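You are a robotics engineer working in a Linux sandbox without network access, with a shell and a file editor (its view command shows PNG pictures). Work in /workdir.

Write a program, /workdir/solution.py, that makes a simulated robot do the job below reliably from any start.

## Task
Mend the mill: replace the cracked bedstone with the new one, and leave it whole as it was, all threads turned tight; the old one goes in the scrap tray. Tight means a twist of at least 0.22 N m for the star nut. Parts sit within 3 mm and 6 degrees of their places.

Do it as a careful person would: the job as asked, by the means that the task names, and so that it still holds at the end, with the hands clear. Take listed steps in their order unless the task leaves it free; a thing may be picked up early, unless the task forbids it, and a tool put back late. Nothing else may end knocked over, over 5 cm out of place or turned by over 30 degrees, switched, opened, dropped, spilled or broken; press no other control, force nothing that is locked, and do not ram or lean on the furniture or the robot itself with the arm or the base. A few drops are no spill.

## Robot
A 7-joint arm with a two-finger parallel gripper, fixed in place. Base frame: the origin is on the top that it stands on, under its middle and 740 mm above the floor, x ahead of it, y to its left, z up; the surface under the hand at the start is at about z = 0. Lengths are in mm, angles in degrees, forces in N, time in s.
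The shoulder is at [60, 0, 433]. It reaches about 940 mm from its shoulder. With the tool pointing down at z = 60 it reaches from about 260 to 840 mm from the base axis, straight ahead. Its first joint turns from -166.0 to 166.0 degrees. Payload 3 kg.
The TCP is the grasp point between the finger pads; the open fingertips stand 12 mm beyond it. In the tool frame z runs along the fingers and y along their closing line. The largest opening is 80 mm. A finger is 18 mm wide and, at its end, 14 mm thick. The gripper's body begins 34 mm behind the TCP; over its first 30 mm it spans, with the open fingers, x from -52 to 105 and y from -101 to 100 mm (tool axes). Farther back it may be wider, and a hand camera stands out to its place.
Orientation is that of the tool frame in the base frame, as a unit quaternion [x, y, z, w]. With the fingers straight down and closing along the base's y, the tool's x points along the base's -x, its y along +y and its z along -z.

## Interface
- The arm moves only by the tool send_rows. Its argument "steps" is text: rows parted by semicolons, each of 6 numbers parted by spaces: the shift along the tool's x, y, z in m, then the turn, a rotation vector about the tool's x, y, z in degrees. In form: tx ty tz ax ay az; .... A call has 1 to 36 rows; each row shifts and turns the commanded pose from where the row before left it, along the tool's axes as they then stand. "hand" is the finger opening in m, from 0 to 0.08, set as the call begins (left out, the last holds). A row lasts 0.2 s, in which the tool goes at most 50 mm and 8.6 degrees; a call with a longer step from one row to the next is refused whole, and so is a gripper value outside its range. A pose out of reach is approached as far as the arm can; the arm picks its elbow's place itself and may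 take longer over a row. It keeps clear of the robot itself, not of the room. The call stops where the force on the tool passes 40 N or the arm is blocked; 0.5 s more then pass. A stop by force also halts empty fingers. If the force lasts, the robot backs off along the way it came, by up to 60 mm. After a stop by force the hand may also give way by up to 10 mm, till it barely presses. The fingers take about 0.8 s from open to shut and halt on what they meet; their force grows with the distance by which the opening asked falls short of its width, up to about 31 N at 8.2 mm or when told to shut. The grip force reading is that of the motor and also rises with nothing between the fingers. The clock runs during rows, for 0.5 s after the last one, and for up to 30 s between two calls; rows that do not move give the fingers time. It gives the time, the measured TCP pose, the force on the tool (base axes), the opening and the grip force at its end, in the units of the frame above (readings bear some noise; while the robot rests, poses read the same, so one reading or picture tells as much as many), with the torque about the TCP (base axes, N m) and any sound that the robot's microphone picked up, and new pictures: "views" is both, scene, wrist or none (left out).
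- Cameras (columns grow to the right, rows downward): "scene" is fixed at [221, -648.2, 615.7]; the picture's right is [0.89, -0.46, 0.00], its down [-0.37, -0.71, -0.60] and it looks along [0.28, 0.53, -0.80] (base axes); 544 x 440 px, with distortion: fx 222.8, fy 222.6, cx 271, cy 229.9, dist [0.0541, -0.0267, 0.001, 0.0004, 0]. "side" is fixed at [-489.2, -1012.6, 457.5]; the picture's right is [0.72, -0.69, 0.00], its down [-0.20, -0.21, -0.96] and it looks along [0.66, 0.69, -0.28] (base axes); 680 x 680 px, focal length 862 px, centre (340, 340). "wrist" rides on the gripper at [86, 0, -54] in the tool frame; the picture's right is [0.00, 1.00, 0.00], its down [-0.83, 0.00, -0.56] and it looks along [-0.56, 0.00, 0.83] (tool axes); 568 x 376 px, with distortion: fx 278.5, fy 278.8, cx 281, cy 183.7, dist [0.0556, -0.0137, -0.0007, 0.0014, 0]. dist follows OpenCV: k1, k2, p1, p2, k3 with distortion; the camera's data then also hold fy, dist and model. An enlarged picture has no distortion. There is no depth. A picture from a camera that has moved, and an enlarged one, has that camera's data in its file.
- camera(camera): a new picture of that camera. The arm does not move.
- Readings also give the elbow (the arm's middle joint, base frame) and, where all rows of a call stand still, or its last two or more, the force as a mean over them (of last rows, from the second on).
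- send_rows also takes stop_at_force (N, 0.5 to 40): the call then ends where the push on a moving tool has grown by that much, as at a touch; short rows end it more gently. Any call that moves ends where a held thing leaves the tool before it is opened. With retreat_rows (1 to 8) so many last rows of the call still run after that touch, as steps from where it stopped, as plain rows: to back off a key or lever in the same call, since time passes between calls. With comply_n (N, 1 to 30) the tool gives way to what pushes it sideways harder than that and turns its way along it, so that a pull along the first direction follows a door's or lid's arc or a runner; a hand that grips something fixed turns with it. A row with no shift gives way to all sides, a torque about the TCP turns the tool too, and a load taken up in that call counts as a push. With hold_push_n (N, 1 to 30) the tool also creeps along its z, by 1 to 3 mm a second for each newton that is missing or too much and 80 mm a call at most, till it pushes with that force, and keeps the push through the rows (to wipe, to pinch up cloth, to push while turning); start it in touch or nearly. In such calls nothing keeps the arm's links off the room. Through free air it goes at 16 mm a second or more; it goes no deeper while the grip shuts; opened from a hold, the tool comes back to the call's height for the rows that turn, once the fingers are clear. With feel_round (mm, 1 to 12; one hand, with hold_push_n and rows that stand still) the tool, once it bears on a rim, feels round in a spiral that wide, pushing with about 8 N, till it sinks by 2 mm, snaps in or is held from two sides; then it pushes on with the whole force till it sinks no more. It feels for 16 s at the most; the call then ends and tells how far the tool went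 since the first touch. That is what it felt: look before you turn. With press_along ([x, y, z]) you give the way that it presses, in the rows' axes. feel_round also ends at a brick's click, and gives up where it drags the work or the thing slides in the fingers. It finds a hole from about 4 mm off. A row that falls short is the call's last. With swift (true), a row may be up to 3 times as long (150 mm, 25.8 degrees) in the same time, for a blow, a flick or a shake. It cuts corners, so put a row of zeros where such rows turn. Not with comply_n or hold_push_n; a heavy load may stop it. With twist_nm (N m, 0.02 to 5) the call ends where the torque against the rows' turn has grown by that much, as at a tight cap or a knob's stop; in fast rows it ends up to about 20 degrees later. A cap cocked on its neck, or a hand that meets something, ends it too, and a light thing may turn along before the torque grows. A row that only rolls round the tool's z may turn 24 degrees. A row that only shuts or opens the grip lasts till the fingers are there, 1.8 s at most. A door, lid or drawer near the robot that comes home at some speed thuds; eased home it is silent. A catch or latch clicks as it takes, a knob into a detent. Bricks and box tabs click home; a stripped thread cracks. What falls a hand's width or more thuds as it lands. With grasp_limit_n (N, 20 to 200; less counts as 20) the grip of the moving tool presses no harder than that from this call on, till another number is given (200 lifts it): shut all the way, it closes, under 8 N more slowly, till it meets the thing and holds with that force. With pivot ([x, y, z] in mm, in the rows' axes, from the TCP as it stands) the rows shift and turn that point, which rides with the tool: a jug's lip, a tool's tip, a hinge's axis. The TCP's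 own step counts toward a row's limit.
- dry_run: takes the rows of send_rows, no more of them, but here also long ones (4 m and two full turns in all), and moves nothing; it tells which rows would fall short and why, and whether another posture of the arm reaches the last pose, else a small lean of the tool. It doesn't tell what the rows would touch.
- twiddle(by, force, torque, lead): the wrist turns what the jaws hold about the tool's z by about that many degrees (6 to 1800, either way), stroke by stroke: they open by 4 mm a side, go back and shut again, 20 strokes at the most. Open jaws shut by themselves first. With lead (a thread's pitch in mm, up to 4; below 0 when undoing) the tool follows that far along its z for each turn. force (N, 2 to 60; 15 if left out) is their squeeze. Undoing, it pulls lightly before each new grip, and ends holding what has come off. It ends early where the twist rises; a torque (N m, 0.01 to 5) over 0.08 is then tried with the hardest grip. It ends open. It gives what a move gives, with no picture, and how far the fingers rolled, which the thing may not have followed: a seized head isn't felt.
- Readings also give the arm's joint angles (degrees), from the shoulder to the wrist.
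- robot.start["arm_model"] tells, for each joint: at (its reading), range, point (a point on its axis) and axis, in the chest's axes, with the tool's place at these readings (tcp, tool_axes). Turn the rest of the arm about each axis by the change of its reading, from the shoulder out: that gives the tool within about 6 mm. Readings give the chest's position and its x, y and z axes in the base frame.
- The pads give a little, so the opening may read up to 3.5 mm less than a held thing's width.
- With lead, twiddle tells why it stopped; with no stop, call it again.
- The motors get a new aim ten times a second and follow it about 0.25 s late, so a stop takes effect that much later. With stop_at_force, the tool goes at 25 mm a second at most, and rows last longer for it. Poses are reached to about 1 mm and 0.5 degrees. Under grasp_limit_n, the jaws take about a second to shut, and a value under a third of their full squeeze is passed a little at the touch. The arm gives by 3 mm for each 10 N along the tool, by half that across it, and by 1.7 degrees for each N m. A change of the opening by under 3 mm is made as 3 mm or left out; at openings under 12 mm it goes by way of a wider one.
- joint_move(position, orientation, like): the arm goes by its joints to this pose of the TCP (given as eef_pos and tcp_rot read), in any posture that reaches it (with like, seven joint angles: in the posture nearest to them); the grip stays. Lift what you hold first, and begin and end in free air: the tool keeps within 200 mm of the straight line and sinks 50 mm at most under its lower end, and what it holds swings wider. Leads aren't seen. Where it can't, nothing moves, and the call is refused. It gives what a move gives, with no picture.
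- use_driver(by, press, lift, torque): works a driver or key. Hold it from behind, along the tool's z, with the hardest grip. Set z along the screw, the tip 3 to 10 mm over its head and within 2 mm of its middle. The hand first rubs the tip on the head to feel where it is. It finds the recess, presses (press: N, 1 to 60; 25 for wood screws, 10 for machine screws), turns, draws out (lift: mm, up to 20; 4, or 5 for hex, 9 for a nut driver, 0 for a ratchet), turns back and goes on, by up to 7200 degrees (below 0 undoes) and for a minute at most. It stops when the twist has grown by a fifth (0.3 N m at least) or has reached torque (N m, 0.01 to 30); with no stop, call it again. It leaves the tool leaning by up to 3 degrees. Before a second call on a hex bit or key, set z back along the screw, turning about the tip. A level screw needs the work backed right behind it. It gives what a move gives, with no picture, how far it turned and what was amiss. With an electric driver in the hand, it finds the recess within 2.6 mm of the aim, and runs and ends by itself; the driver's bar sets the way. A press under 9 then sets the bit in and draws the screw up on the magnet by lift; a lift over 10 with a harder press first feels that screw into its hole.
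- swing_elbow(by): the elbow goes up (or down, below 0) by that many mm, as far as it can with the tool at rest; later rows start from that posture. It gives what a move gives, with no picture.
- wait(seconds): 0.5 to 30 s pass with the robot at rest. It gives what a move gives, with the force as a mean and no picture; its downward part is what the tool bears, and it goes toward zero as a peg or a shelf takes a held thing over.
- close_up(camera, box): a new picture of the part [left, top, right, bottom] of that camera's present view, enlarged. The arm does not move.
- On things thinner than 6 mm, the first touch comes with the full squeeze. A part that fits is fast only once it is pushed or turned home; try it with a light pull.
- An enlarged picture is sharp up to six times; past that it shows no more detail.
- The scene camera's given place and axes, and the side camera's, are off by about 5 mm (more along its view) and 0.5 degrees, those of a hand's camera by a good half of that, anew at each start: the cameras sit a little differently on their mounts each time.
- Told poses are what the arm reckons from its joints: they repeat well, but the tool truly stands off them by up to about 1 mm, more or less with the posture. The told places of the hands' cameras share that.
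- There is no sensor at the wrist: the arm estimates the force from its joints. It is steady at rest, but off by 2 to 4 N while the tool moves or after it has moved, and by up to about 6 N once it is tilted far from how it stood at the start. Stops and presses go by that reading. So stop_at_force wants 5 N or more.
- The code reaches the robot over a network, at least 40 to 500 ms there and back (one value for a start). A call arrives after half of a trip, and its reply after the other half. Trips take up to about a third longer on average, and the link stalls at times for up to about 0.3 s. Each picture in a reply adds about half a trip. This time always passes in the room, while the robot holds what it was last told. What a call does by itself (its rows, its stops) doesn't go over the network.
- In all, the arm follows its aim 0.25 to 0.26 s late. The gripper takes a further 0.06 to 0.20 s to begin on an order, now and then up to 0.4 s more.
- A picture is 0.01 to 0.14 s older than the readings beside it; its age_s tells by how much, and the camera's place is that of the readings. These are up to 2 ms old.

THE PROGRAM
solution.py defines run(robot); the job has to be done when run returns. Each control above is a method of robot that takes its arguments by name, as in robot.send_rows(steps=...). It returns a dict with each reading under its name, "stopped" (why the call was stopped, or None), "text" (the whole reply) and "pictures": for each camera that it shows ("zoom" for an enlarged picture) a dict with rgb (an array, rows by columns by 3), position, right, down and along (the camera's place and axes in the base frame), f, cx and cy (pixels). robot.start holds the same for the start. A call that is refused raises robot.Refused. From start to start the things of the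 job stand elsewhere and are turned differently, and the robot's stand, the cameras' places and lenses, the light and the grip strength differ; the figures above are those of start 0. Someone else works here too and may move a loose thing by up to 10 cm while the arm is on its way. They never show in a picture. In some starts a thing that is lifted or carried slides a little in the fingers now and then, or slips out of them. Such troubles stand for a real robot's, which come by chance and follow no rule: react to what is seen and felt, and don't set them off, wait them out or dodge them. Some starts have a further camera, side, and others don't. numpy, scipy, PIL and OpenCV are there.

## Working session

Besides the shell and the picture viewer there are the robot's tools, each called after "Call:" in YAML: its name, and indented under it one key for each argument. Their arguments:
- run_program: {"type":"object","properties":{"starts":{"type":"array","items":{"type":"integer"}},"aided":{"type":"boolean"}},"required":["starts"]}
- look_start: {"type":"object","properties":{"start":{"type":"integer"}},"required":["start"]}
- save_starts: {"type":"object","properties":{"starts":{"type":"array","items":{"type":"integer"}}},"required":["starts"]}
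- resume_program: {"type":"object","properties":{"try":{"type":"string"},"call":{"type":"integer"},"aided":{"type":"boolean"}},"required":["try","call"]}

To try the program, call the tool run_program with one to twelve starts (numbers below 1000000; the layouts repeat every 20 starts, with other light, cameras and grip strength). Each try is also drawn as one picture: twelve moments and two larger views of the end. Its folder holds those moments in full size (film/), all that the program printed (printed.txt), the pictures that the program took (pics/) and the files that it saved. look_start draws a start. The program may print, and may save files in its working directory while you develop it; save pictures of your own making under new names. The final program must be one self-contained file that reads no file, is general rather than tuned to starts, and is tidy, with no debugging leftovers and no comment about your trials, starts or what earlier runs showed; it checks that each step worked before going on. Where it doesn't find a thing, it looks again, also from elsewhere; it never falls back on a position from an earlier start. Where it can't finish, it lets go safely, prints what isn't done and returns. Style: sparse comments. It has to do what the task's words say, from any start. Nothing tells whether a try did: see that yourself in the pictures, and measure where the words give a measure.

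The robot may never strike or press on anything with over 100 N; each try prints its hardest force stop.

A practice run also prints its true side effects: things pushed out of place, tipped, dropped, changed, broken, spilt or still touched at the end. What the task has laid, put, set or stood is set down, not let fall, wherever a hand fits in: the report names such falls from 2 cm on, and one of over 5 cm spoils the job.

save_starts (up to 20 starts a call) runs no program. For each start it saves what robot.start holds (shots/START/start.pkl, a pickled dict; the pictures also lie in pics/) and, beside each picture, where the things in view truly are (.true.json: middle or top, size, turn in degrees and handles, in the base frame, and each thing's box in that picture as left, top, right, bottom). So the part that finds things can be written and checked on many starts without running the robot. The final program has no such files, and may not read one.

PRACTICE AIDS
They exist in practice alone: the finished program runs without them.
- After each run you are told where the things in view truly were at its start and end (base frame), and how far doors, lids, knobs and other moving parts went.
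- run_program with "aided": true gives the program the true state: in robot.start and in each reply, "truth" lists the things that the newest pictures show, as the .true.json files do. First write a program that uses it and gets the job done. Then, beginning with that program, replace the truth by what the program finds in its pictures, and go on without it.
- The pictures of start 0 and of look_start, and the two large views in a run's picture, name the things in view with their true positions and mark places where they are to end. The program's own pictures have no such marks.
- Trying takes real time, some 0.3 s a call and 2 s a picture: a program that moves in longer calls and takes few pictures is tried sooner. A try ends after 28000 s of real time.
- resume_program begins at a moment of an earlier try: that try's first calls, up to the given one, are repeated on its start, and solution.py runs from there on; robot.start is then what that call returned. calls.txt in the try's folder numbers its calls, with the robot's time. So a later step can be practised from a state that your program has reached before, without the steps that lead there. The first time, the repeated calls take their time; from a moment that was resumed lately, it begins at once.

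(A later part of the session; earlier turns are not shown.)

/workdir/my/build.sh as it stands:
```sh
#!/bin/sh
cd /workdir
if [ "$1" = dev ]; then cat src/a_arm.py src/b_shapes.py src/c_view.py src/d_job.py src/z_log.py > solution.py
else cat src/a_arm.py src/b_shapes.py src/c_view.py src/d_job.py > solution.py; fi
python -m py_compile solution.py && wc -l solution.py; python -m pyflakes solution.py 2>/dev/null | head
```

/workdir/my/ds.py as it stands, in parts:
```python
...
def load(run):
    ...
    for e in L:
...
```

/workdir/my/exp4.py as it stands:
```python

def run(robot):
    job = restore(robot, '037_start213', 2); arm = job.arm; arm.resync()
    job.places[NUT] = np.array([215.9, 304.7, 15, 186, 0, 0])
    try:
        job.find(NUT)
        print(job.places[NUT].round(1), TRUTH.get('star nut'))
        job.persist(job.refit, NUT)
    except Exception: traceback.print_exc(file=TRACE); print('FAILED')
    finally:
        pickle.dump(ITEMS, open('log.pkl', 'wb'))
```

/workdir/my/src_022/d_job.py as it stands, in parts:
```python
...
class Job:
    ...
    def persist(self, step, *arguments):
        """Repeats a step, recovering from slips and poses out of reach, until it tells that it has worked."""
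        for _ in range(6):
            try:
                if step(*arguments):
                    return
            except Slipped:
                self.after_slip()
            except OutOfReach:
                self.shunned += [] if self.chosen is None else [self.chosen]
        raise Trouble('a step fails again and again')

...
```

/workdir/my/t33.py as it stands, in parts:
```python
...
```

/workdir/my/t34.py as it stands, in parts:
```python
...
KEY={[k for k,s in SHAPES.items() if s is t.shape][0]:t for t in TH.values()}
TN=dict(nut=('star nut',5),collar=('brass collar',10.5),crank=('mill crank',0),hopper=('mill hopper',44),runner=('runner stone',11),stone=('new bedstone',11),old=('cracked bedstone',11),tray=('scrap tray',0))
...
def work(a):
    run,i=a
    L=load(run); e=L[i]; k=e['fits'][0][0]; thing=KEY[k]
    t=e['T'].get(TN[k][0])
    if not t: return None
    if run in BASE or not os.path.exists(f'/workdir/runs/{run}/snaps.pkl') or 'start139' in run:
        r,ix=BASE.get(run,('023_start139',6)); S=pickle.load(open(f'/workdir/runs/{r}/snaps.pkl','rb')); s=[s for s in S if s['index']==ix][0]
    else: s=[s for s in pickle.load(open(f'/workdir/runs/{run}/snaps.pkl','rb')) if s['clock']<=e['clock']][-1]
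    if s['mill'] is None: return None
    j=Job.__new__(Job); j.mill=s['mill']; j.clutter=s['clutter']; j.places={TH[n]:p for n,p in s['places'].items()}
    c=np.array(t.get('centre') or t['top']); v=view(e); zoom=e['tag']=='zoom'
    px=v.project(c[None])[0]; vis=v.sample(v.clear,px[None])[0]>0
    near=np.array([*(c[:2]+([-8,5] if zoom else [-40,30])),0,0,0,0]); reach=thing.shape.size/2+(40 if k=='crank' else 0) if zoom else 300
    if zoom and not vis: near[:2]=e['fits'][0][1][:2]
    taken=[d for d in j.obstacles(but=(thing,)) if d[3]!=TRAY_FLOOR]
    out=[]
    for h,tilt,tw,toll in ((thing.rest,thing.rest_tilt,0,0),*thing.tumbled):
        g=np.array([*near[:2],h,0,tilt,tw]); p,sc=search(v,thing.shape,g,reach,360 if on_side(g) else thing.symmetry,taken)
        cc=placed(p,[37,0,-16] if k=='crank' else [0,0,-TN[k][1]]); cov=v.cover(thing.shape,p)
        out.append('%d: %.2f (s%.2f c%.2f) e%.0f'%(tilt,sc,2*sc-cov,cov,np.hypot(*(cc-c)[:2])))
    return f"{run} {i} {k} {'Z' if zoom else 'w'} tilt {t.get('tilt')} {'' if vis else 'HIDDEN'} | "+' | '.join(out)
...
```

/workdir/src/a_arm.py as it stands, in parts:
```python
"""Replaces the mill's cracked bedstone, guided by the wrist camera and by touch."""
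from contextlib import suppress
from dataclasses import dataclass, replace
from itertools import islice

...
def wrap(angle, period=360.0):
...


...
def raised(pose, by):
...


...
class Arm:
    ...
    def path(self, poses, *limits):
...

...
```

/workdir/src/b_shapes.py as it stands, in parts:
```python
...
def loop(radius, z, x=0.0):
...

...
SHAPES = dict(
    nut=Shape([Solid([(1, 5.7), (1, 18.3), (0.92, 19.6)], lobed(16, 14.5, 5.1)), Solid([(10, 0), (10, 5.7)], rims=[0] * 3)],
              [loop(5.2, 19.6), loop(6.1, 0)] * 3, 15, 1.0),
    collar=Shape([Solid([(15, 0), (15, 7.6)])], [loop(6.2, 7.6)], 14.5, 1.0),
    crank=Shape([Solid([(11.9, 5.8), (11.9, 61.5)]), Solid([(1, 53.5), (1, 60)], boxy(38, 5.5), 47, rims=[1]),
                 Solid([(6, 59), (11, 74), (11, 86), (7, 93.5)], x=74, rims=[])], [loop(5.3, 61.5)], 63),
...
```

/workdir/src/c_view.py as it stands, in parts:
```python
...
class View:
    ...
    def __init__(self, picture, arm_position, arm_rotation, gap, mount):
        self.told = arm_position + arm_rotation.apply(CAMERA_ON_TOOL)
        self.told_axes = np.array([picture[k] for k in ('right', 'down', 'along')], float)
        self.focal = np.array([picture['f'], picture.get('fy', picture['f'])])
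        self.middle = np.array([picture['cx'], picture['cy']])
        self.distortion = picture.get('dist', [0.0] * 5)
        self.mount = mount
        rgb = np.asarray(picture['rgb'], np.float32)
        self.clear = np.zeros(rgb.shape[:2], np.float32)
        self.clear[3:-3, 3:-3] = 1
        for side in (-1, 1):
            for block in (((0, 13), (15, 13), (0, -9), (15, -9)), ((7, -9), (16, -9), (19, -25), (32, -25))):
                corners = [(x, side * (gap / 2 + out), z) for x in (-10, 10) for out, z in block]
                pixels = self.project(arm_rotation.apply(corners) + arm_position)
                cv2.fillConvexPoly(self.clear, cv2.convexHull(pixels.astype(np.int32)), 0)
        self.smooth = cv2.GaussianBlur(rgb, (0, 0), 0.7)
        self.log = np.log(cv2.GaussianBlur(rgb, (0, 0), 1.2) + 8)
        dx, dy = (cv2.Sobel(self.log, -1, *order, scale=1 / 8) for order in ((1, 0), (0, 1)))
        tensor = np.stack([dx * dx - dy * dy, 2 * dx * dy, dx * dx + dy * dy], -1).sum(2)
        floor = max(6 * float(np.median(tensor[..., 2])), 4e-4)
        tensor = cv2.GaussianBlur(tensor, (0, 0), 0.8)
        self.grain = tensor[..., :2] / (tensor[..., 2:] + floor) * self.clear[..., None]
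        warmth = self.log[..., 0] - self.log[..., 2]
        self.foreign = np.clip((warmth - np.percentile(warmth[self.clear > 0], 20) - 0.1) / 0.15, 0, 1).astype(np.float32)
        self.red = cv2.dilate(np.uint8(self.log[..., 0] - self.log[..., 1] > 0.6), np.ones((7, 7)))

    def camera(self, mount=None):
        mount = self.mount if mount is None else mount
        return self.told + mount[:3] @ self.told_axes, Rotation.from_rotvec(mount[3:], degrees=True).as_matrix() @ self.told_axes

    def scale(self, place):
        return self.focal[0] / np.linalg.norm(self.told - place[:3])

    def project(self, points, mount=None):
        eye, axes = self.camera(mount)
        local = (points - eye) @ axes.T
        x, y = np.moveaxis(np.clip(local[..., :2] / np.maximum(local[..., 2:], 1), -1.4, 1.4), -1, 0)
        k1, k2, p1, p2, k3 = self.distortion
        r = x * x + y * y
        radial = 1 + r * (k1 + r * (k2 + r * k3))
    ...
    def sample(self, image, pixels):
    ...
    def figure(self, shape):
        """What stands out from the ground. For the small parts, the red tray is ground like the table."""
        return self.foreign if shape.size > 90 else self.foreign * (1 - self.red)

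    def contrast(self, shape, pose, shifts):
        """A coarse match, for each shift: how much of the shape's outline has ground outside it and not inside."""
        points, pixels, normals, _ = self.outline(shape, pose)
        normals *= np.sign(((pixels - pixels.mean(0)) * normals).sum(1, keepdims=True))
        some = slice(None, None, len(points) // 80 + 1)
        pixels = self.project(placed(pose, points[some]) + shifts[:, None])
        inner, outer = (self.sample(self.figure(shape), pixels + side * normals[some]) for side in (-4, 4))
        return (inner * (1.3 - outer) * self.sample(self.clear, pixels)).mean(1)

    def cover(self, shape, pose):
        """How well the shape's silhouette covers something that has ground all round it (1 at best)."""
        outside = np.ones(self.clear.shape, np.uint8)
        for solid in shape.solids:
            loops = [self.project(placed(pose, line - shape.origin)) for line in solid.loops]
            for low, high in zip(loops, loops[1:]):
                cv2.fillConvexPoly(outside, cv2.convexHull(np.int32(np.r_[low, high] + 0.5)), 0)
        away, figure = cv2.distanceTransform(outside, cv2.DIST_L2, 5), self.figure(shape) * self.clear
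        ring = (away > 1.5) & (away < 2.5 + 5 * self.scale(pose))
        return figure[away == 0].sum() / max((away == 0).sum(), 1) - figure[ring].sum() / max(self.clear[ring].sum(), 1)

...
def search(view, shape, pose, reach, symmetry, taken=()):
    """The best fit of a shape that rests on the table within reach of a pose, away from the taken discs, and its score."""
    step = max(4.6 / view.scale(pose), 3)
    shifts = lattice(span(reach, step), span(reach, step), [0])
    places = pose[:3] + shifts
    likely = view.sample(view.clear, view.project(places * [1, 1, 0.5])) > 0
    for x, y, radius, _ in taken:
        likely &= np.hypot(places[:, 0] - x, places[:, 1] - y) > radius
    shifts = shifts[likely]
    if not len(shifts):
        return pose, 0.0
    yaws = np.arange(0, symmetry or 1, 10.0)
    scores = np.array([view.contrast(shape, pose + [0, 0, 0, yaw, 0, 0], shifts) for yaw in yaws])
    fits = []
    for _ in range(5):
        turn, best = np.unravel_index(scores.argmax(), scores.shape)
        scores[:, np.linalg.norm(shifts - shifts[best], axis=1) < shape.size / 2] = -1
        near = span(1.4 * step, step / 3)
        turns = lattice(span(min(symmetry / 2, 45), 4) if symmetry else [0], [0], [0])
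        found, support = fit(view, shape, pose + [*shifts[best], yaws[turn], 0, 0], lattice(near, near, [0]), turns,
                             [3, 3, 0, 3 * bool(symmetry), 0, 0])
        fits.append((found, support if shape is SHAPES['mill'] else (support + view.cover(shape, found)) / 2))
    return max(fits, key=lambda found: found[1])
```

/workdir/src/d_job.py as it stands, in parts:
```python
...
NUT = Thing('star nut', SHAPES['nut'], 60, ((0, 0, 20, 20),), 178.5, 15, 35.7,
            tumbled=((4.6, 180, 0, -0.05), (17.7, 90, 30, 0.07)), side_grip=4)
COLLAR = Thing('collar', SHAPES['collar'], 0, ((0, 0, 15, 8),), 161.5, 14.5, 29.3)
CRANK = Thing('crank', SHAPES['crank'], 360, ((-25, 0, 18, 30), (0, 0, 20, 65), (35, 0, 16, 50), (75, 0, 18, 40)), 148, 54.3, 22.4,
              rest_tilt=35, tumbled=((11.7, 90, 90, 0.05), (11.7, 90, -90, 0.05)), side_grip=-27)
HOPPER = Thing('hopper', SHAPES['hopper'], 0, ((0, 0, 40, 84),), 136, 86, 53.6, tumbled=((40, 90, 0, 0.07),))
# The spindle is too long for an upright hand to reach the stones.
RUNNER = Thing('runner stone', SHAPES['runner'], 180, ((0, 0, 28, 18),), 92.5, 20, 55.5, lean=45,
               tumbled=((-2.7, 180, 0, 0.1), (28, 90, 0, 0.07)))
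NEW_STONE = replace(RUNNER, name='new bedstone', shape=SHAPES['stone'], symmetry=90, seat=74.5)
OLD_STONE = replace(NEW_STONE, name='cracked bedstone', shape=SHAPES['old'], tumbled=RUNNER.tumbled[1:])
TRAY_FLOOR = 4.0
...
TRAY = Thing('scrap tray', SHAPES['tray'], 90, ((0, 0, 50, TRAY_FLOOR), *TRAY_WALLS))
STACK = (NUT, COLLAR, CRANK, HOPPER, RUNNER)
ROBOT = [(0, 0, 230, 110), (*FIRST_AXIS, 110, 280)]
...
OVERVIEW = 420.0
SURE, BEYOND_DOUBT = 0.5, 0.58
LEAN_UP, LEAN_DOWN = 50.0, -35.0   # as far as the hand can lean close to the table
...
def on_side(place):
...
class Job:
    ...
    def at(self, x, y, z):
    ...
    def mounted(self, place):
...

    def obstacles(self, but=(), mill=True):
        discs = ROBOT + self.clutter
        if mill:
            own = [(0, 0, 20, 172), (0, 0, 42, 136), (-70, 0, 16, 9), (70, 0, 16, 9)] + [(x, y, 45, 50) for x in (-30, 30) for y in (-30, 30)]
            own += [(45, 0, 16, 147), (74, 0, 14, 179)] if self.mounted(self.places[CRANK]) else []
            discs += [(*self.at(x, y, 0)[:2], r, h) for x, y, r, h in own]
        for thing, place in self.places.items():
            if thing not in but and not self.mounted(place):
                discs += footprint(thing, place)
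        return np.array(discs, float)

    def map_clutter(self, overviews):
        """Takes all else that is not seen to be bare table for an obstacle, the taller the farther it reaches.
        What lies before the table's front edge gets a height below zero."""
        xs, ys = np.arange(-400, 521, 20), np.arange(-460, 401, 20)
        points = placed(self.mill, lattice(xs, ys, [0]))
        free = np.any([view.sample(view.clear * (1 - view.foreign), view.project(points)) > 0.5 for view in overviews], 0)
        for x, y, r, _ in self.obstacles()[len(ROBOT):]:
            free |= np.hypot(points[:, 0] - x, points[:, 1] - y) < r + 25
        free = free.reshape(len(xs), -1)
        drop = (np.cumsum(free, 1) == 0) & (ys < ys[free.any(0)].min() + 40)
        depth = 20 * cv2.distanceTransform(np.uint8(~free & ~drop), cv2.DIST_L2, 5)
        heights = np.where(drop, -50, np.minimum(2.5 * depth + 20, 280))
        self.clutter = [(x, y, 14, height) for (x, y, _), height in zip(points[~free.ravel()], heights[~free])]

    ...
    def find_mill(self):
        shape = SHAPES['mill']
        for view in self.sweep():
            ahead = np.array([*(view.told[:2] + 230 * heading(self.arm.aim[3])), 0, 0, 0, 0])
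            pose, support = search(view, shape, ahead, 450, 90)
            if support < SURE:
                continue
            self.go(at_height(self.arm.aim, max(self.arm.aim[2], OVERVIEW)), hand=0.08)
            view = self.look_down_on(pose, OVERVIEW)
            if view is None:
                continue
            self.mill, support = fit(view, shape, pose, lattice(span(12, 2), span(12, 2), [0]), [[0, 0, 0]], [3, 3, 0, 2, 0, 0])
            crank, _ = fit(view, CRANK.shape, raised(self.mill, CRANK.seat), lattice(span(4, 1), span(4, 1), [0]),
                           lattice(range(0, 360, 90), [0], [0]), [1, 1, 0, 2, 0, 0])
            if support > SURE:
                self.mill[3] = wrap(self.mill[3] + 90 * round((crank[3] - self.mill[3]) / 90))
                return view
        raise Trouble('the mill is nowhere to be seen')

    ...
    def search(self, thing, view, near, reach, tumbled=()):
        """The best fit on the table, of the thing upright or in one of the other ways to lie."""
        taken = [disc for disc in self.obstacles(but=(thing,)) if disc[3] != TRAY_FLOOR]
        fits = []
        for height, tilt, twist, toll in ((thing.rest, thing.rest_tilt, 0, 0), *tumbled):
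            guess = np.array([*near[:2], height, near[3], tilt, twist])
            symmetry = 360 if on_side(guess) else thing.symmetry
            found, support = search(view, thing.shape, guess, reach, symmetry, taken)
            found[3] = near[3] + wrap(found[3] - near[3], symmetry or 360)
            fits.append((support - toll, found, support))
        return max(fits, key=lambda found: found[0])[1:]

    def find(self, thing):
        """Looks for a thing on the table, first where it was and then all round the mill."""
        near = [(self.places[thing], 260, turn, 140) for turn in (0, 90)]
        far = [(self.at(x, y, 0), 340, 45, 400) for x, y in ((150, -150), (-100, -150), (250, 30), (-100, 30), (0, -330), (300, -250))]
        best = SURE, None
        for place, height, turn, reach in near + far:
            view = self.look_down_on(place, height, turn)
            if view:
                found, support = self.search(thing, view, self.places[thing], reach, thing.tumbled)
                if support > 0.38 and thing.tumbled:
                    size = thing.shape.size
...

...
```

View /workdir/my/t.png

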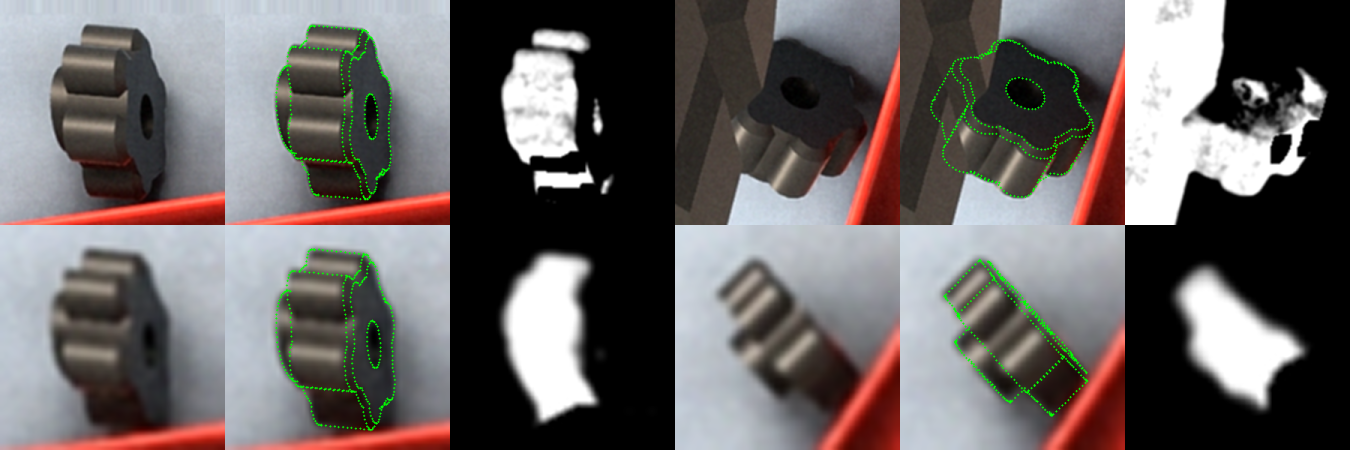

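```bash
cd /workdir && python - <<'EOF'
def sub(f,a,b,n=1):
    s=open(f).read(); assert s.count(a)==n,(a,s.count(a)); open(f,'w').write(s.replace(a,b))
c='src/c_view.py'; d='src/d_job.py'
sub('src/a_arm.py',"from contextlib import suppress\n","from contextlib import suppress\nfrom copy import copy\n")
sub(c,"""        self.red = cv2.dilate(np.uint8(self.log[..., 0] - self.log[..., 1] > 0.6), np.ones((7, 7)))
""","""        red = cv2.dilate(np.uint8(self.log[..., 0] - self.log[..., 1] > 0.6), np.ones((7, 7)))
        light = self.log.max(2)
        dark = np.clip((np.median(light[self.foreign < 0.5]) - light - 0.65) / 0.2, 0, 1)
        self.loose = np.maximum(self.foreign * (1 - red), dark)

    def without(self, discs):
        \"\"\"A copy that ignores what upright discs (x, y, radius, height) cover.\"\"\"
        view = copy(self)
        view.clear = self.clear.copy()
        for x, y, radius, height in discs:
            pixels = self.project(np.r_[loop(radius, 0), loop(radius, height)] + [x, y, 0])
            cv2.fillConvexPoly(view.clear, cv2.convexHull(np.int32(pixels)), 0)
        view.grain = self.grain * view.clear[..., None]
        return view
""")
sub(c,"return self.foreign if shape.size > 90 else self.foreign * (1 - self.red)","return self.foreign if shape.size > 90 else self.loose")
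sub(c,"""        inner, outer = (self.sample(self.figure(shape), pixels + side * normals[some]) for side in (-4, 4))
""","""        aside = max(4, 3 * self.scale(pose)) * normals[some]
        inner, outer = (self.sample(self.figure(shape), pixels + side * aside) for side in (-1, 1))
""")
sub(c,"""    for _ in range(5):
""","""    for _ in range(6):
""")
sub(c,"""        scores[:, np.linalg.norm(shifts - shifts[best], axis=1) < shape.size / 2] = -1
""","""        alike = np.abs(wrap(yaws - yaws[turn], symmetry or 360)) <= 45
        scores[np.ix_(alike, np.linalg.norm(shifts - shifts[best], axis=1) < shape.size / 2)] = -1
""")
sub(d,"""    def obstacles(self, but=(), mill=True):
        discs = ROBOT + self.clutter
""","""    def known(self, but=(), mill=True):
        discs = []
""")
sub(d,"""        return np.array(discs, float)

    def map_clutter""","""        return discs

    def obstacles(self, but=(), mill=True):
        return np.array(ROBOT + self.clutter + self.known(but, mill), float)

    def map_clutter""")
sub(d,"self.obstacles()[len(ROBOT):]:","self.known():")
sub(d,"""if disc[3] != TRAY_FLOOR]
        fits = []
""","""if disc[3] != TRAY_FLOOR]
        view, fits = view.without(self.known(but=(thing, TRAY))), []
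""")
sub('my/t34.py',"    out=[]\n","    out=[]; v=v.without(j.known(but=(thing,TRAY)))\n")
sub('my/t34.py',"near=np.array([*(c[:2]+([-8,5] if zoom else [-40,30])),0,0,0,0]); reach=thing.shape.size/2+(40 if k=='crank' else 0) if zoom else 300\n    if zoom and not vis: near[:2]=e['fits'][0][1][:2]","near=np.array([*(c[:2]+([-8,5] if zoom else [-40,30])),0,0,0,0]); reach=thing.shape.size/2+(40 if k=='crank' else 0) if zoom else 300\n    if zoom and (not vis or k=='hopper'): near[:2]=max(e['fits'],key=lambda f:f[2])[1][:2]")
EOF
time OMP_NUM_THREADS=1 python my/t34.py runs/038_* runs/03[135]_start139 runs/036_start20[0149] runs/037_start2{13,15,21} 2>&1 | sed 's/_start/_/' | cut -c1-175
```

```text
038_213 0 nut w tilt 90  | 0: 0.38 (s0.41 c0.34) e12 | 180: 0.56 (s0.39 c0.73) e10 | 90: 0.70 (s0.57 c0.83) e1
038_213 1 nut Z tilt 90 HIDDEN | 0: 0.00 (s0.00 c0.00) e278 | 180: 0.00 (s0.00 c0.00) e278 | 90: 0.00 (s0.00 c0.00) e283
038_213 2 nut w tilt 90  | 0: 0.37 (s0.38 c0.36) e13 | 180: 0.58 (s0.35 c0.80) e4 | 90: 0.68 (s0.55 c0.82) e2
038_213 3 nut Z tilt 90 HIDDEN | 0: 0.00 (s0.00 c0.00) e328 | 180: 0.00 (s0.00 c0.00) e328 | 90: 0.00 (s0.00 c0.00) e332
038_213 4 nut w tilt 90  | 0: 0.45 (s0.27 c0.63) e8 | 180: 0.42 (s0.30 c0.54) e11 | 90: 0.59 (s0.41 c0.78) e1
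038_213 5 nut Z tilt 90 HIDDEN | 0: 0.00 (s0.00 c0.00) e343 | 180: 0.00 (s0.00 c0.00) e343 | 90: 0.00 (s0.00 c0.00) e348
038_213 6 nut w tilt 90  | 0: 0.35 (s0.37 c0.33) e14 | 180: 0.34 (s0.45 c0.23) e15 | 90: 0.51 (s0.46 c0.56) e5
038_213 7 nut w tilt 90  | 0: 0.29 (s0.23 c0.34) e8 | 180: 0.39 (s0.25 c0.53) e3 | 90: 0.65 (s0.53 c0.78) e1
038_213 8 nut Z tilt 90 HIDDEN | 0: 0.08 (s0.08 c0.09) e310 | 180: 0.10 (s0.11 c0.09) e317 | 90: 0.13 (s0.12 c0.14) e310
038_213 9 nut w tilt 90  | 0: 0.35 (s0.33 c0.38) e12 | 180: 0.55 (s0.38 c0.73) e5 | 90: 0.66 (s0.56 c0.77) e2
038_213 10 nut Z tilt 90 HIDDEN | 0: 0.04 (s0.09 c-0.00) e166 | 180: 0.05 (s0.10 c0.00) e135 | 90: 0.23 (s0.23 c0.22) e174
038_213 11 nut w tilt 90 HIDDEN | 0: 0.41 (s0.43 c0.40) e3 | 180: 0.24 (s0.28 c0.20) e12 | 90: 0.58 (s0.69 c0.48) e155
038_213 12 nut w tilt 90  | 0: 0.49 (s0.36 c0.63) e4 | 180: 0.48 (s0.32 c0.64) e4 | 90: 0.66 (s0.46 c0.85) e1
038_213 13 nut Z tilt 90  | 0: 0.43 (s0.29 c0.58) e6 | 180: 0.45 (s0.34 c0.57) e6 | 90: 0.72 (s0.60 c0.84) e1
038_213 14 nut w tilt 90  | 0: 0.24 (s0.20 c0.28) e9 | 180: 0.55 (s0.39 c0.71) e6 | 90: 0.59 (s0.42 c0.77) e0
038_213 15 nut Z tilt 90 HIDDEN | 0: 0.00 (s0.00 c0.00) e341 | 180: 0.00 (s0.00 c0.00) e341 | 90: 0.00 (s0.00 c0.00) e346
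038_213 16 nut w tilt 90  | 0: 0.36 (s0.36 c0.36) e15 | 180: 0.39 (s0.31 c0.47) e12 | 90: 0.48 (s0.42 c0.54) e4
038_213 17 nut Z tilt 90  | 0: 0.43 (s0.28 c0.59) e9 | 180: 0.28 (s0.20 c0.36) e14 | 90: 0.51 (s0.58 c0.44) e1
038_213 18 nut w tilt 90  | 0: 0.30 (s0.21 c0.38) e8 | 180: 0.32 (s0.24 c0.40) e7 | 90: 0.65 (s0.53 c0.78) e1
038_213 19 nut w tilt 90  | 0: 0.52 (s0.35 c0.70) e2 | 180: 0.54 (s0.37 c0.71) e9 | 90: 0.66 (s0.55 c0.77) e2
038_213 20 nut Z tilt 90 HIDDEN | 0: 0.04 (s0.11 c-0.04) e163 | 180: 0.05 (s0.08 c0.03) e167 | 90: 0.21 (s0.22 c0.20) e173
031_139 2 stone w tilt 180  | 0: 0.87 (s0.88 c0.86) e0 | 180: 0.87 (s0.88 c0.86) e0 | 90: 0.38 (s0.36 c0.40) e20
031_139 3 stone Z tilt 180  | 0: 0.68 (s0.58 c0.77) e1 | 180: 0.86 (s0.96 c0.76) e1 | 90: 0.41 (s0.46 c0.37) e18
031_139 6 stone w tilt 0  | 0: 0.87 (s0.87 c0.87) e1 | 180: 0.87 (s0.87 c0.86) e1 | 90: 0.40 (s0.37 c0.42) e19
031_139 7 stone Z tilt 0  | 0: 0.60 (s0.45 c0.75) e4 | 180: 0.49 (s0.39 c0.58) e10 | 90: 0.41 (s0.39 c0.43) e19
033_139 2 runner w tilt 180  | 0: 0.68 (s0.58 c0.78) e1 | 180: 0.80 (s0.83 c0.76) e1 | 90: 0.32 (s0.26 c0.37) e23
033_139 3 runner Z tilt 180  | 0: 0.71 (s0.68 c0.73) e1 | 180: 0.83 (s0.92 c0.73) e1 | 90: 0.37 (s0.35 c0.39) e23
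033_139 6 runner w tilt 0  | 0: 0.77 (s0.76 c0.78) e0 | 180: 0.75 (s0.72 c0.79) e0 | 90: 0.44 (s0.42 c0.46) e20
033_139 7 runner Z tilt 0  | 0: 0.81 (s0.88 c0.75) e1 | 180: 0.79 (s0.84 c0.75) e1 | 90: 0.39 (s0.41 c0.38) e22
033_139 14 hopper w tilt 90  | 0: 0.28 (s0.22 c0.33) e3 | 90: 0.65 (s0.68 c0.62) e1
033_139 15 hopper Z tilt 90  | 0: 0.28 (s0.21 c0.35) e2 | 90: 0.68 (s0.80 c0.56) e1
033_139 18 hopper w tilt 0  | 0: 0.85 (s0.89 c0.81) e1 | 90: 0.41 (s0.20 c0.62) e10
033_139 19 hopper Z tilt 0  | 0: 0.86 (s0.93 c0.78) e1 | 90: 0.39 (s0.16 c0.62) e10
033_139 26 crank w tilt 90  | 35: 0.30 (s0.36 c0.24) e318 | 90: 0.27 (s0.32 c0.22) e290 | 90: 0.39 (s0.60 c0.17) e12
033_139 27 crank Z tilt 90  | 35: 0.24 (s0.36 c0.12) e9 | 90: 0.31 (s0.44 c0.19) e21 | 90: 0.42 (s0.62 c0.23) e5
035_139 2 nut w tilt 180  | 0: 0.61 (s0.48 c0.74) e1 | 180: 0.66 (s0.55 c0.76) e1 | 90: 0.37 (s0.29 c0.45) e11
035_139 3 nut Z tilt 180  | 0: 0.70 (s0.62 c0.77) e1 | 180: 0.75 (s0.73 c0.77) e1 | 90: 0.44 (s0.33 c0.55) e8
035_139 6 nut w tilt 0  | 0: 0.71 (s0.71 c0.71) e1 | 180: 0.66 (s0.62 c0.71) e1 | 90: 0.44 (s0.31 c0.57) e6
035_139 7 nut Z tilt 0  | 0: 0.76 (s0.76 c0.75) e1 | 180: 0.61 (s0.51 c0.72) e2 | 90: 0.44 (s0.37 c0.50) e13
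036_200 42 crank w tilt 35  | 35: 0.66 (s0.71 c0.62) e1 | 90: 0.28 (s0.21 c0.36) e24 | 90: 0.29 (s0.37 c0.21) e206
036_200 43 crank Z tilt 35  | 35: 0.68 (s0.72 c0.63) e1 | 90: 0.25 (s0.24 c0.25) e40 | 90: 0.24 (s0.17 c0.31) e65
036_201 37 hopper w tilt 0  | 0: 0.77 (s0.87 c0.68) e1 | 90: 0.45 (s0.26 c0.63) e9
036_201 38 hopper Z tilt 0  | 0: 0.82 (s0.85 c0.79) e1 | 90: 0.42 (s0.21 c0.64) e16
036_204 33 runner w tilt 0  | 0: 0.83 (s0.86 c0.81) e1 | 180: 0.83 (s0.86 c0.81) e1 | 90: 0.44 (s0.44 c0.43) e20
036_204 34 runner Z tilt 0  | 0: 0.81 (s0.91 c0.71) e0 | 180: 0.80 (s0.89 c0.71) e0 | 90: 0.43 (s0.42 c0.44) e20
036_209 46 collar w tilt 0  | 0: 0.95 (s0.94 c0.96) e0
037_213 10 nut w tilt 90  | 0: 0.37 (s0.43 c0.30) e11 | 180: 0.53 (s0.37 c0.69) e9 | 90: 0.69 (s0.54 c0.83) e1
037_213 11 nut Z tilt 90 HIDDEN | 0: 0.02 (s0.04 c0.00) e367 | 180: 0.03 (s0.06 c0.00) e342 | 90: 0.04 (s0.09 c0.00) e356
037_213 13 collar w tilt 180  | 0: 0.95 (s0.92 c0.97) e1
037_215 32 runner w tilt 0  | 0: 0.80 (s0.84 c0.75) e1 | 180: 0.75 (s0.76 c0.74) e1 | 90: 0.46 (s0.50 c0.42) e7
037_215 33 runner Z tilt 0  | 0: 0.85 (s0.90 c0.80) e1 | 180: 0.76 (s0.73 c0.80) e1 | 90: 0.39 (s0.32 c0.45) e6
037_221 53 nut w tilt 180  | 0: 0.66 (s0.54 c0.77) e3 | 180: 0.68 (s0.57 c0.79) e0 | 90: 0.57 (s0.41 c0.73) e14
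037_221 54 nut Z tilt 180  | 0: 0.67 (s0.59 c0.76) e2 | 180: 0.72 (s0.68 c0.77) e1 | 90: 0.54 (s0.40 c0.68) e13
037_221 57 nut w tilt 180  | 0: 0.64 (s0.55 c0.74) e1 | 180: 0.68 (s0.60 c0.76) e1 | 90: 0.42 (s0.34 c0.50) e7
037_221 58 nut Z tilt 180  | 0: 0.72 (s0.65 c0.78) e1 | 180: 0.76 (s0.73 c0.80) e1 | 90: 0.42 (s0.30 c0.53) e7
037_221 61 nut w tilt 0  | 0: 0.67 (s0.69 c0.65) e0 | 180: 0.63 (s0.61 c0.65) e1 | 90: 0.47 (s0.36 c0.58) e11
037_221 62 nut Z tilt 0  | 0: 0.72 (s0.75 c0.70) e1 | 180: 0.57 (s0.47 c0.68) e1 | 90: 0.46 (s0.36 c0.56) e11
real	2m12.361s
user	4m6.465s
sys	0m11.944s
```

```bash
cd /workdir && python - <<'EOF'
def sub(f,a,b,n=1):
    s=open(f).read(); assert s.count(a)==n,(a,s.count(a)); open(f,'w').write(s.replace(a,b))
c='src/c_view.py'; d='src/d_job.py'
sub(c,"""        red = cv2.dilate(np.uint8(self.log[..., 0] - self.log[..., 1] > 0.6), np.ones((7, 7)))
        light = self.log.max(2)
        dark = np.clip((np.median(light[self.foreign < 0.5]) - light - 0.65) / 0.2, 0, 1)
        self.loose = np.maximum(self.foreign * (1 - red), dark)
""","")
sub(c,'''        """What stands out from the ground. For the small parts, the red tray is ground like the table."""
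        return self.foreign if shape.size > 90 else self.loose
''','''        """What stands out from the ground. For the small parts the red tray is ground, too; the nut is also told by its darkness."""
        red = cv2.dilate(np.uint8(self.log[..., 0] - self.log[..., 1] > 0.6), np.ones((7, 7))) * (shape.size < 90)
        light = self.log.max(2)
        dark = np.clip((np.median(light[self.foreign < 0.5]) - light - 0.65) / 0.2, 0, 1) * (shape is SHAPES['nut'])
        return np.maximum(self.foreign * (1 - red), dark).astype(np.float32)
''')
sub(c,"def contrast(self, shape, pose, shifts):","def contrast(self, figure, shape, pose, shifts):")
sub(c,"max(4, 3 * self.scale(pose))","max(4, 2 * self.scale(pose))")
sub(c,"self.sample(self.figure(shape), pixels + side * aside)","self.sample(figure, pixels + side * aside)")
sub(c,"def cover(self, shape, pose):","def cover(self, figure, shape, pose):")
sub(c,"self.figure(shape) * self.clear","figure * self.clear")
sub(c,"""    yaws = np.arange(0, symmetry or 1, 10.0)
    scores = np.array([view.contrast(shape,""","""    yaws, figure = np.arange(0, symmetry or 1, 10.0), view.figure(shape)
    scores = np.array([view.contrast(figure, shape,""")
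sub(c,"view.cover(shape, found)","view.cover(figure, shape, found)")
sub(c,"np.r_[loop(radius, 0), loop(radius, height)]","np.r_[loop(radius + 3, 0), loop(radius + 3, height)]")
sub('my/t34.py',"v.cover(thing.shape,p)","v.cover(v.figure(thing.shape),thing.shape,p)")
sub('my/t34.py',"    c=np.array(t.get","""    for th in list(j.places):
        if '139' in run and th not in (TRAY,thing) and not j.mounted(j.places[th]):
            tt=e['T'].get({v:TN[k][0] for k,v in KEY.items()}[th])
            if tt is None or np.hypot(*(np.array(tt['centre'][:2])-j.places[th][:2]))>(45 if th is CRANK else 6): j.places[th]=j.mill.copy()
    c=np.array(t.get""")
sub('my/t34.py',"e%.0f'%(tilt,sc,2*sc-cov,cov,np.hypot(*(cc-c)[:2])))","e%.0f'%(tilt,sc,2*sc-cov,cov,np.hypot(*(cc-c)[:2]))+(str(p[:2].round()) if np.hypot(*(cc-c)[:2])>60 and sc>.4 else ''))")
EOF
time OMP_NUM_THREADS=1 python my/t34.py runs/038_* runs/03[135]_start139 runs/036_start20[0149] runs/037_start2{13,15,21} 2>&1 | sed 's/_start/_/' | grep -v "Z tilt 90 HIDDEN" | sed 's/ (s[^)]*)//g' | cut -c1-175
```

```text
038_213 0 nut w tilt 90  | 0: 0.38 e12 | 180: 0.56 e10 | 90: 0.70 e1
038_213 2 nut w tilt 90  | 0: 0.37 e13 | 180: 0.58 e4 | 90: 0.68 e2
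038_213 4 nut w tilt 90  | 0: 0.45 e8 | 180: 0.42 e11 | 90: 0.59 e1
038_213 6 nut w tilt 90  | 0: 0.35 e14 | 180: 0.34 e15 | 90: 0.51 e5
038_213 7 nut w tilt 90  | 0: 0.29 e8 | 180: 0.39 e3 | 90: 0.65 e1
038_213 9 nut w tilt 90  | 0: 0.35 e12 | 180: 0.55 e5 | 90: 0.66 e2
038_213 11 nut w tilt 90 HIDDEN | 0: 0.41 e3 | 180: 0.24 e12 | 90: 0.58 e155[249. 479.]
038_213 12 nut w tilt 90  | 0: 0.49 e4 | 180: 0.48 e4 | 90: 0.66 e1
038_213 13 nut Z tilt 90  | 0: 0.43 e6 | 180: 0.45 e6 | 90: 0.72 e1
038_213 14 nut w tilt 90  | 0: 0.24 e9 | 180: 0.55 e6 | 90: 0.59 e0
038_213 16 nut w tilt 90  | 0: 0.36 e15 | 180: 0.39 e12 | 90: 0.48 e4
038_213 17 nut Z tilt 90  | 0: 0.34 e13 | 180: 0.33 e13 | 90: 0.51 e1
038_213 18 nut w tilt 90  | 0: 0.30 e8 | 180: 0.32 e7 | 90: 0.65 e1
038_213 19 nut w tilt 90  | 0: 0.52 e2 | 180: 0.54 e9 | 90: 0.66 e2
031_139 2 stone w tilt 180  | 0: 0.92 e0 | 180: 0.93 e0 | 90: 0.39 e18
031_139 3 stone Z tilt 180  | 0: 0.77 e1 | 180: 0.96 e1 | 90: 0.44 e18
031_139 6 stone w tilt 0  | 0: 0.92 e1 | 180: 0.92 e1 | 90: 0.41 e19
031_139 7 stone Z tilt 0  | 0: 0.95 e1 | 180: 0.94 e1 | 90: 0.43 e18
033_139 2 runner w tilt 180  | 0: 0.73 e1 | 180: 0.85 e1 | 90: 0.35 e336
033_139 3 runner Z tilt 180  | 0: 0.79 e1 | 180: 0.92 e1 | 90: 0.35 e18
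033_139 6 runner w tilt 0  | 0: 0.81 e0 | 180: 0.79 e0 | 90: 0.39 e20
033_139 7 runner Z tilt 0  | 0: 0.89 e1 | 180: 0.87 e1 | 90: 0.35 e22
033_139 14 hopper w tilt 90  | 0: 0.38 e28 | 90: 0.76 e1
033_139 15 hopper Z tilt 90  | 0: 0.27 e2 | 90: 0.83 e1
033_139 18 hopper w tilt 0  | 0: 0.93 e1 | 90: 0.44 e18
033_139 19 hopper Z tilt 0  | 0: 0.95 e1 | 90: 0.34 e15
033_139 26 crank w tilt 90  | 35: 0.36 e8 | 90: 0.27 e290 | 90: 0.52 e27
033_139 27 crank Z tilt 90  | 35: 0.39 e6 | 90: 0.21 e42 | 90: 0.64 e2
035_139 2 nut w tilt 180  | 0: 0.61 e1 | 180: 0.66 e1 | 90: 0.39 e11
035_139 3 nut Z tilt 180  | 0: 0.70 e1 | 180: 0.75 e1 | 90: 0.44 e8
035_139 6 nut w tilt 0  | 0: 0.71 e1 | 180: 0.66 e1 | 90: 0.50 e10
035_139 7 nut Z tilt 0  | 0: 0.76 e1 | 180: 0.62 e1 | 90: 0.46 e7
036_200 42 crank w tilt 35  | 35: 0.66 e1 | 90: 0.28 e24 | 90: 0.29 e206
036_200 43 crank Z tilt 35  | 35: 0.68 e1 | 90: 0.24 e18 | 90: 0.24 e65
036_201 37 hopper w tilt 0  | 0: 0.89 e1 | 90: 0.44 e5
036_201 38 hopper Z tilt 0  | 0: 0.91 e1 | 90: 0.36 e1
036_204 33 runner w tilt 0  | 0: 0.86 e1 | 180: 0.86 e1 | 90: 0.41 e20
036_204 34 runner Z tilt 0  | 0: 0.88 e0 | 180: 0.87 e0 | 90: 0.39 e20
036_209 46 collar w tilt 0  | 0: 0.95 e0
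037_213 10 nut w tilt 90  | 0: 0.37 e11 | 180: 0.53 e9 | 90: 0.69 e1
037_213 13 collar w tilt 180  | 0: 0.95 e1
037_215 32 runner w tilt 0  | 0: 0.84 e1 | 180: 0.80 e1 | 90: 0.51 e7
037_215 33 runner Z tilt 0  | 0: 0.91 e1 | 180: 0.83 e1 | 90: 0.44 e10
037_221 53 nut w tilt 180  | 0: 0.66 e3 | 180: 0.68 e0 | 90: 0.57 e14
037_221 54 nut Z tilt 180  | 0: 0.67 e2 | 180: 0.72 e1 | 90: 0.54 e13
037_221 57 nut w tilt 180  | 0: 0.64 e1 | 180: 0.68 e1 | 90: 0.42 e7
037_221 58 nut Z tilt 180  | 0: 0.72 e1 | 180: 0.76 e1 | 90: 0.42 e7
037_221 61 nut w tilt 0  | 0: 0.67 e0 | 180: 0.63 e1 | 90: 0.47 e11
037_221 62 nut Z tilt 0  | 0: 0.72 e1 | 180: 0.57 e1 | 90: 0.47 e11
real	2m2.130s
user	3m46.308s
sys	0m13.014s
```

```bash
cd /workdir && python - <<'EOF'
def sub(f,a,b,n=1):
    s=open(f).read(); assert s.count(a)==n,(a,s.count(a)); open(f,'w').write(s.replace(a,b))
c='src/c_view.py'; d='src/d_job.py'
sub(d,"((4.6, 180, 0, -0.05), (17.7, 90, 30, 0.07))","((4.6, 180, 0, -0.04), (17.7, 90, 30, 0))")
sub(d,"((11.7, 90, 90, 0.05), (11.7, 90, -90, 0.05))","((11.7, 90, 90, 0), (11.7, 90, -90, 0))")
sub(d,"((40, 90, 0, 0.07),)","((40, 90, 0, 0),)")
sub(d,"((-2.7, 180, 0, 0.1), (28, 90, 0, 0.07))","((-2.7, 180, 0, 0.06), (28, 90, 0, 0))")
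sub(d,"SURE, BEYOND_DOUBT = 0.5, 0.58","LIKELY, SURE, BEYOND_DOUBT = 0.38, 0.5, 0.62")
sub(d,"if support > 0.38 and thing.tumbled:","if support > LIKELY and thing.tumbled:")
sub(d,"""        if support > SURE:
            self.places[thing] = found
        return support > SURE
""","""        if support < (LIKELY if on_side(place) else SURE):
            return False
        self.places[thing] = found
        return True
""")
EOF
cat > my/t36.py <<'EOF'
import sys,os; sys.path.insert(0,'/workdir/my')
from t33 import *
from multiprocessing import Pool
cv2.setNumThreads(1)
def work(run):
    L=load(run); S=pickle.load(open(f'/workdir/runs/{run}/snaps.pkl','rb')); s=[s for s in S if s['index']==1][0]
    E=[e for e in L if e['clock']<=s['clock'] and e['tag']=='look_down_on'][-4:]
    for e in E: e['mount']=s['mount']
    V=[view(e) for e in E]
    j=Job.__new__(Job); j.mill=s['mill']; j.clutter=[]; j.places={p:raised(j.mill,p.seat) for p in (*STACK,OLD_STONE)}
    out=run
    for thing in (TRAY,NEW_STONE):
        j.places[thing]=np.array([*j.at(130,-60,thing.rest),0,0,0])
        R=[j.search(thing,v,j.places[thing],360) for v in V]
        p=max(R,key=lambda r:r[1])[0]; j.places[thing]=p; ref=s['places'][thing.name]
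        out+=' | '+' '.join('%.2f%s'%(sc,'' if np.hypot(*(q-ref)[:2])<5 else '!') for q,sc in R)+' yaw %.0f'%wrap(p[3]-ref[3],90)
    j.map_clutter(V)
    old={(round(x),round(y)) for x,y,_,h in s['clutter']}; new=[(x,y,h) for x,y,_,h in j.clutter if (round(x),round(y)) not in old and np.hypot(x-j.places[TRAY][0],y-j.places[TRAY][1])<130]
    return out+f' new clutter at tray {len(new)} {[round(h) for _,_,h in new]}'
if __name__=='__main__':
    with Pool(2) as P:
        for r in P.imap(work,[r.split('/')[-1] for r in sys.argv[1:]]): print(r,flush=True)
EOF
time OMP_NUM_THREADS=1 python my/t36.py runs/036_* runs/037_start21[2-9]
```

```text
036_start200 | 0.88 0.91 0.96 0.89 yaw 0 | 0.85 0.89 0.89 0.84 yaw 0 new clutter at tray 0 []
036_start201 | 0.90 0.93 0.93 0.51! yaw 0 | 0.85 0.90 0.89 0.84 yaw 0 new clutter at tray 0 []
036_start202 | 0.90 0.92 0.92 0.54! yaw -0 | 0.85 0.90 0.90 0.85 yaw 0 new clutter at tray 0 []
036_start203 | 0.65 0.92 0.87 0.92 yaw 0 | 0.86 0.90 0.70 0.32! yaw 0 new clutter at tray 0 []
036_start204 | 0.91 0.92 0.96 0.80 yaw 0 | 0.84 0.91 0.90 0.85 yaw -4 new clutter at tray 0 []
036_start205 | 0.90 0.92 0.96 0.35! yaw 0 | 0.79 0.88 0.86 0.82 yaw 3 new clutter at tray 0 []
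036_start206 | 0.90 0.91 0.94 0.61 yaw 0 | 0.83 0.90 0.89 0.84 yaw 0 new clutter at tray 0 []
036_start207 | 0.90 0.85 0.94 0.80 yaw 0 | 0.85 0.91 0.89 0.33! yaw 0 new clutter at tray 0 []
036_start208 | 0.84 0.94 0.96 0.71 yaw 0 | 0.84 0.90 0.88 0.84 yaw 0 new clutter at tray 0 []
036_start209 | 0.89 0.90 0.93 0.84 yaw 0 | 0.85 0.91 0.90 0.85 yaw 0 new clutter at tray 0 []
036_start210 | 0.90 0.90 0.94 0.62! yaw 0 | 0.84 0.90 0.88 0.84 yaw 0 new clutter at tray 0 []
036_start211 | 0.76 0.94 0.94 0.58 yaw -0 | 0.70 0.89 0.87 0.75 yaw 0 new clutter at tray 0 []
037_start212 | 0.86 0.85 0.93 0.80 yaw 0 | 0.86 0.90 0.91 0.88 yaw 0 new clutter at tray 0 []
037_start213 | 0.78 0.92 0.95 0.83 yaw 0 | 0.85 0.90 0.91 0.87 yaw 0 new clutter at tray 0 []
037_start214 | 0.83 0.85 0.88 0.78 yaw 0 | 0.84 0.90 0.87 0.84 yaw 0 new clutter at tray 0 []
037_start215 | 0.91 0.94 0.95 0.46! yaw 0 | 0.90 0.84 0.91 0.89 yaw 0 new clutter at tray 0 []
037_start216 | 0.92 0.94 0.96 0.37! yaw 0 | 0.87 0.90 0.90 0.87 yaw 0 new clutter at tray 0 []
037_start217 | 0.78 0.89 0.90 0.60 yaw -0 | 0.77 0.88 0.87 0.83 yaw 0 new clutter at tray 0 []
037_start218 | 0.88 0.88 0.94 0.46! yaw 0 | 0.85 0.90 0.90 0.85 yaw -0 new clutter at tray 0 []
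037_start219 | 0.91 0.93 0.95 0.52! yaw 0 | 0.86 0.88 0.88 0.84 yaw 0 new clutter at tray 0 []
real	1m40.295s
user	3m0.033s
sys	0m13.991s
```

```bash
cd /workdir && my/build.sh dev && cat my/exp4.py >> solution.py
```

```text
1433 solution.py
```

Call:
resume_program:
  try: "037_start213"
  call: 81
  aided: true

```text
start 213: the program ran to its end; ended at 735 s after 264 calls; force stops 0; side effects: none; picture: runs/039_start213/film.png
truly, at the start (base frame, mm): new bedstone middle [401.0, 296.0, 9.0], turned -160.0 degrees; mill hopper middle [171.0, 324.0, 92.0], turned 45.0 degrees; mill crank middle [197.0, 350.0, 132.0], turned 45.0 degrees; brass collar middle [171.0, 324.0, 150.0], turned 45.0 degrees; star nut middle [171.0, 324.0, 164.0], turned 45.0 degrees; scrap tray top [313.0, 467.0, 4.0], turned -108.0 degrees
truly, at the end (base frame, mm): new bedstone middle [404.0, 295.0, 9.0], turned -159.0 degrees; mill hopper middle [171.0, 324.0, 92.0], turned 45.0 degrees; mill crank middle [197.0, 350.0, 132.0], turned 45.0 degrees; brass collar middle [172.0, 324.0, 151.0], turned 45.0 degrees; star nut middle [462.0, 517.0, 18.0], turned -45.0 degrees; scrap tray top [313.0, 467.0, 4.0], turned -108.0 degrees; scrap tray middle [313.0, 467.0, 13.0], turned -108.0 degrees
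[395.  454.5  17.7 239.3  90.   30. ] {'name': 'star nut', 'centre': [398.0, 459.0, 18.0], 'size': [40.0, 36.0, 20.0], 'yaw': 150.0, 'tilt': 90, 'foot_top_z': [-8.0, 44.0]}
FAILED
```

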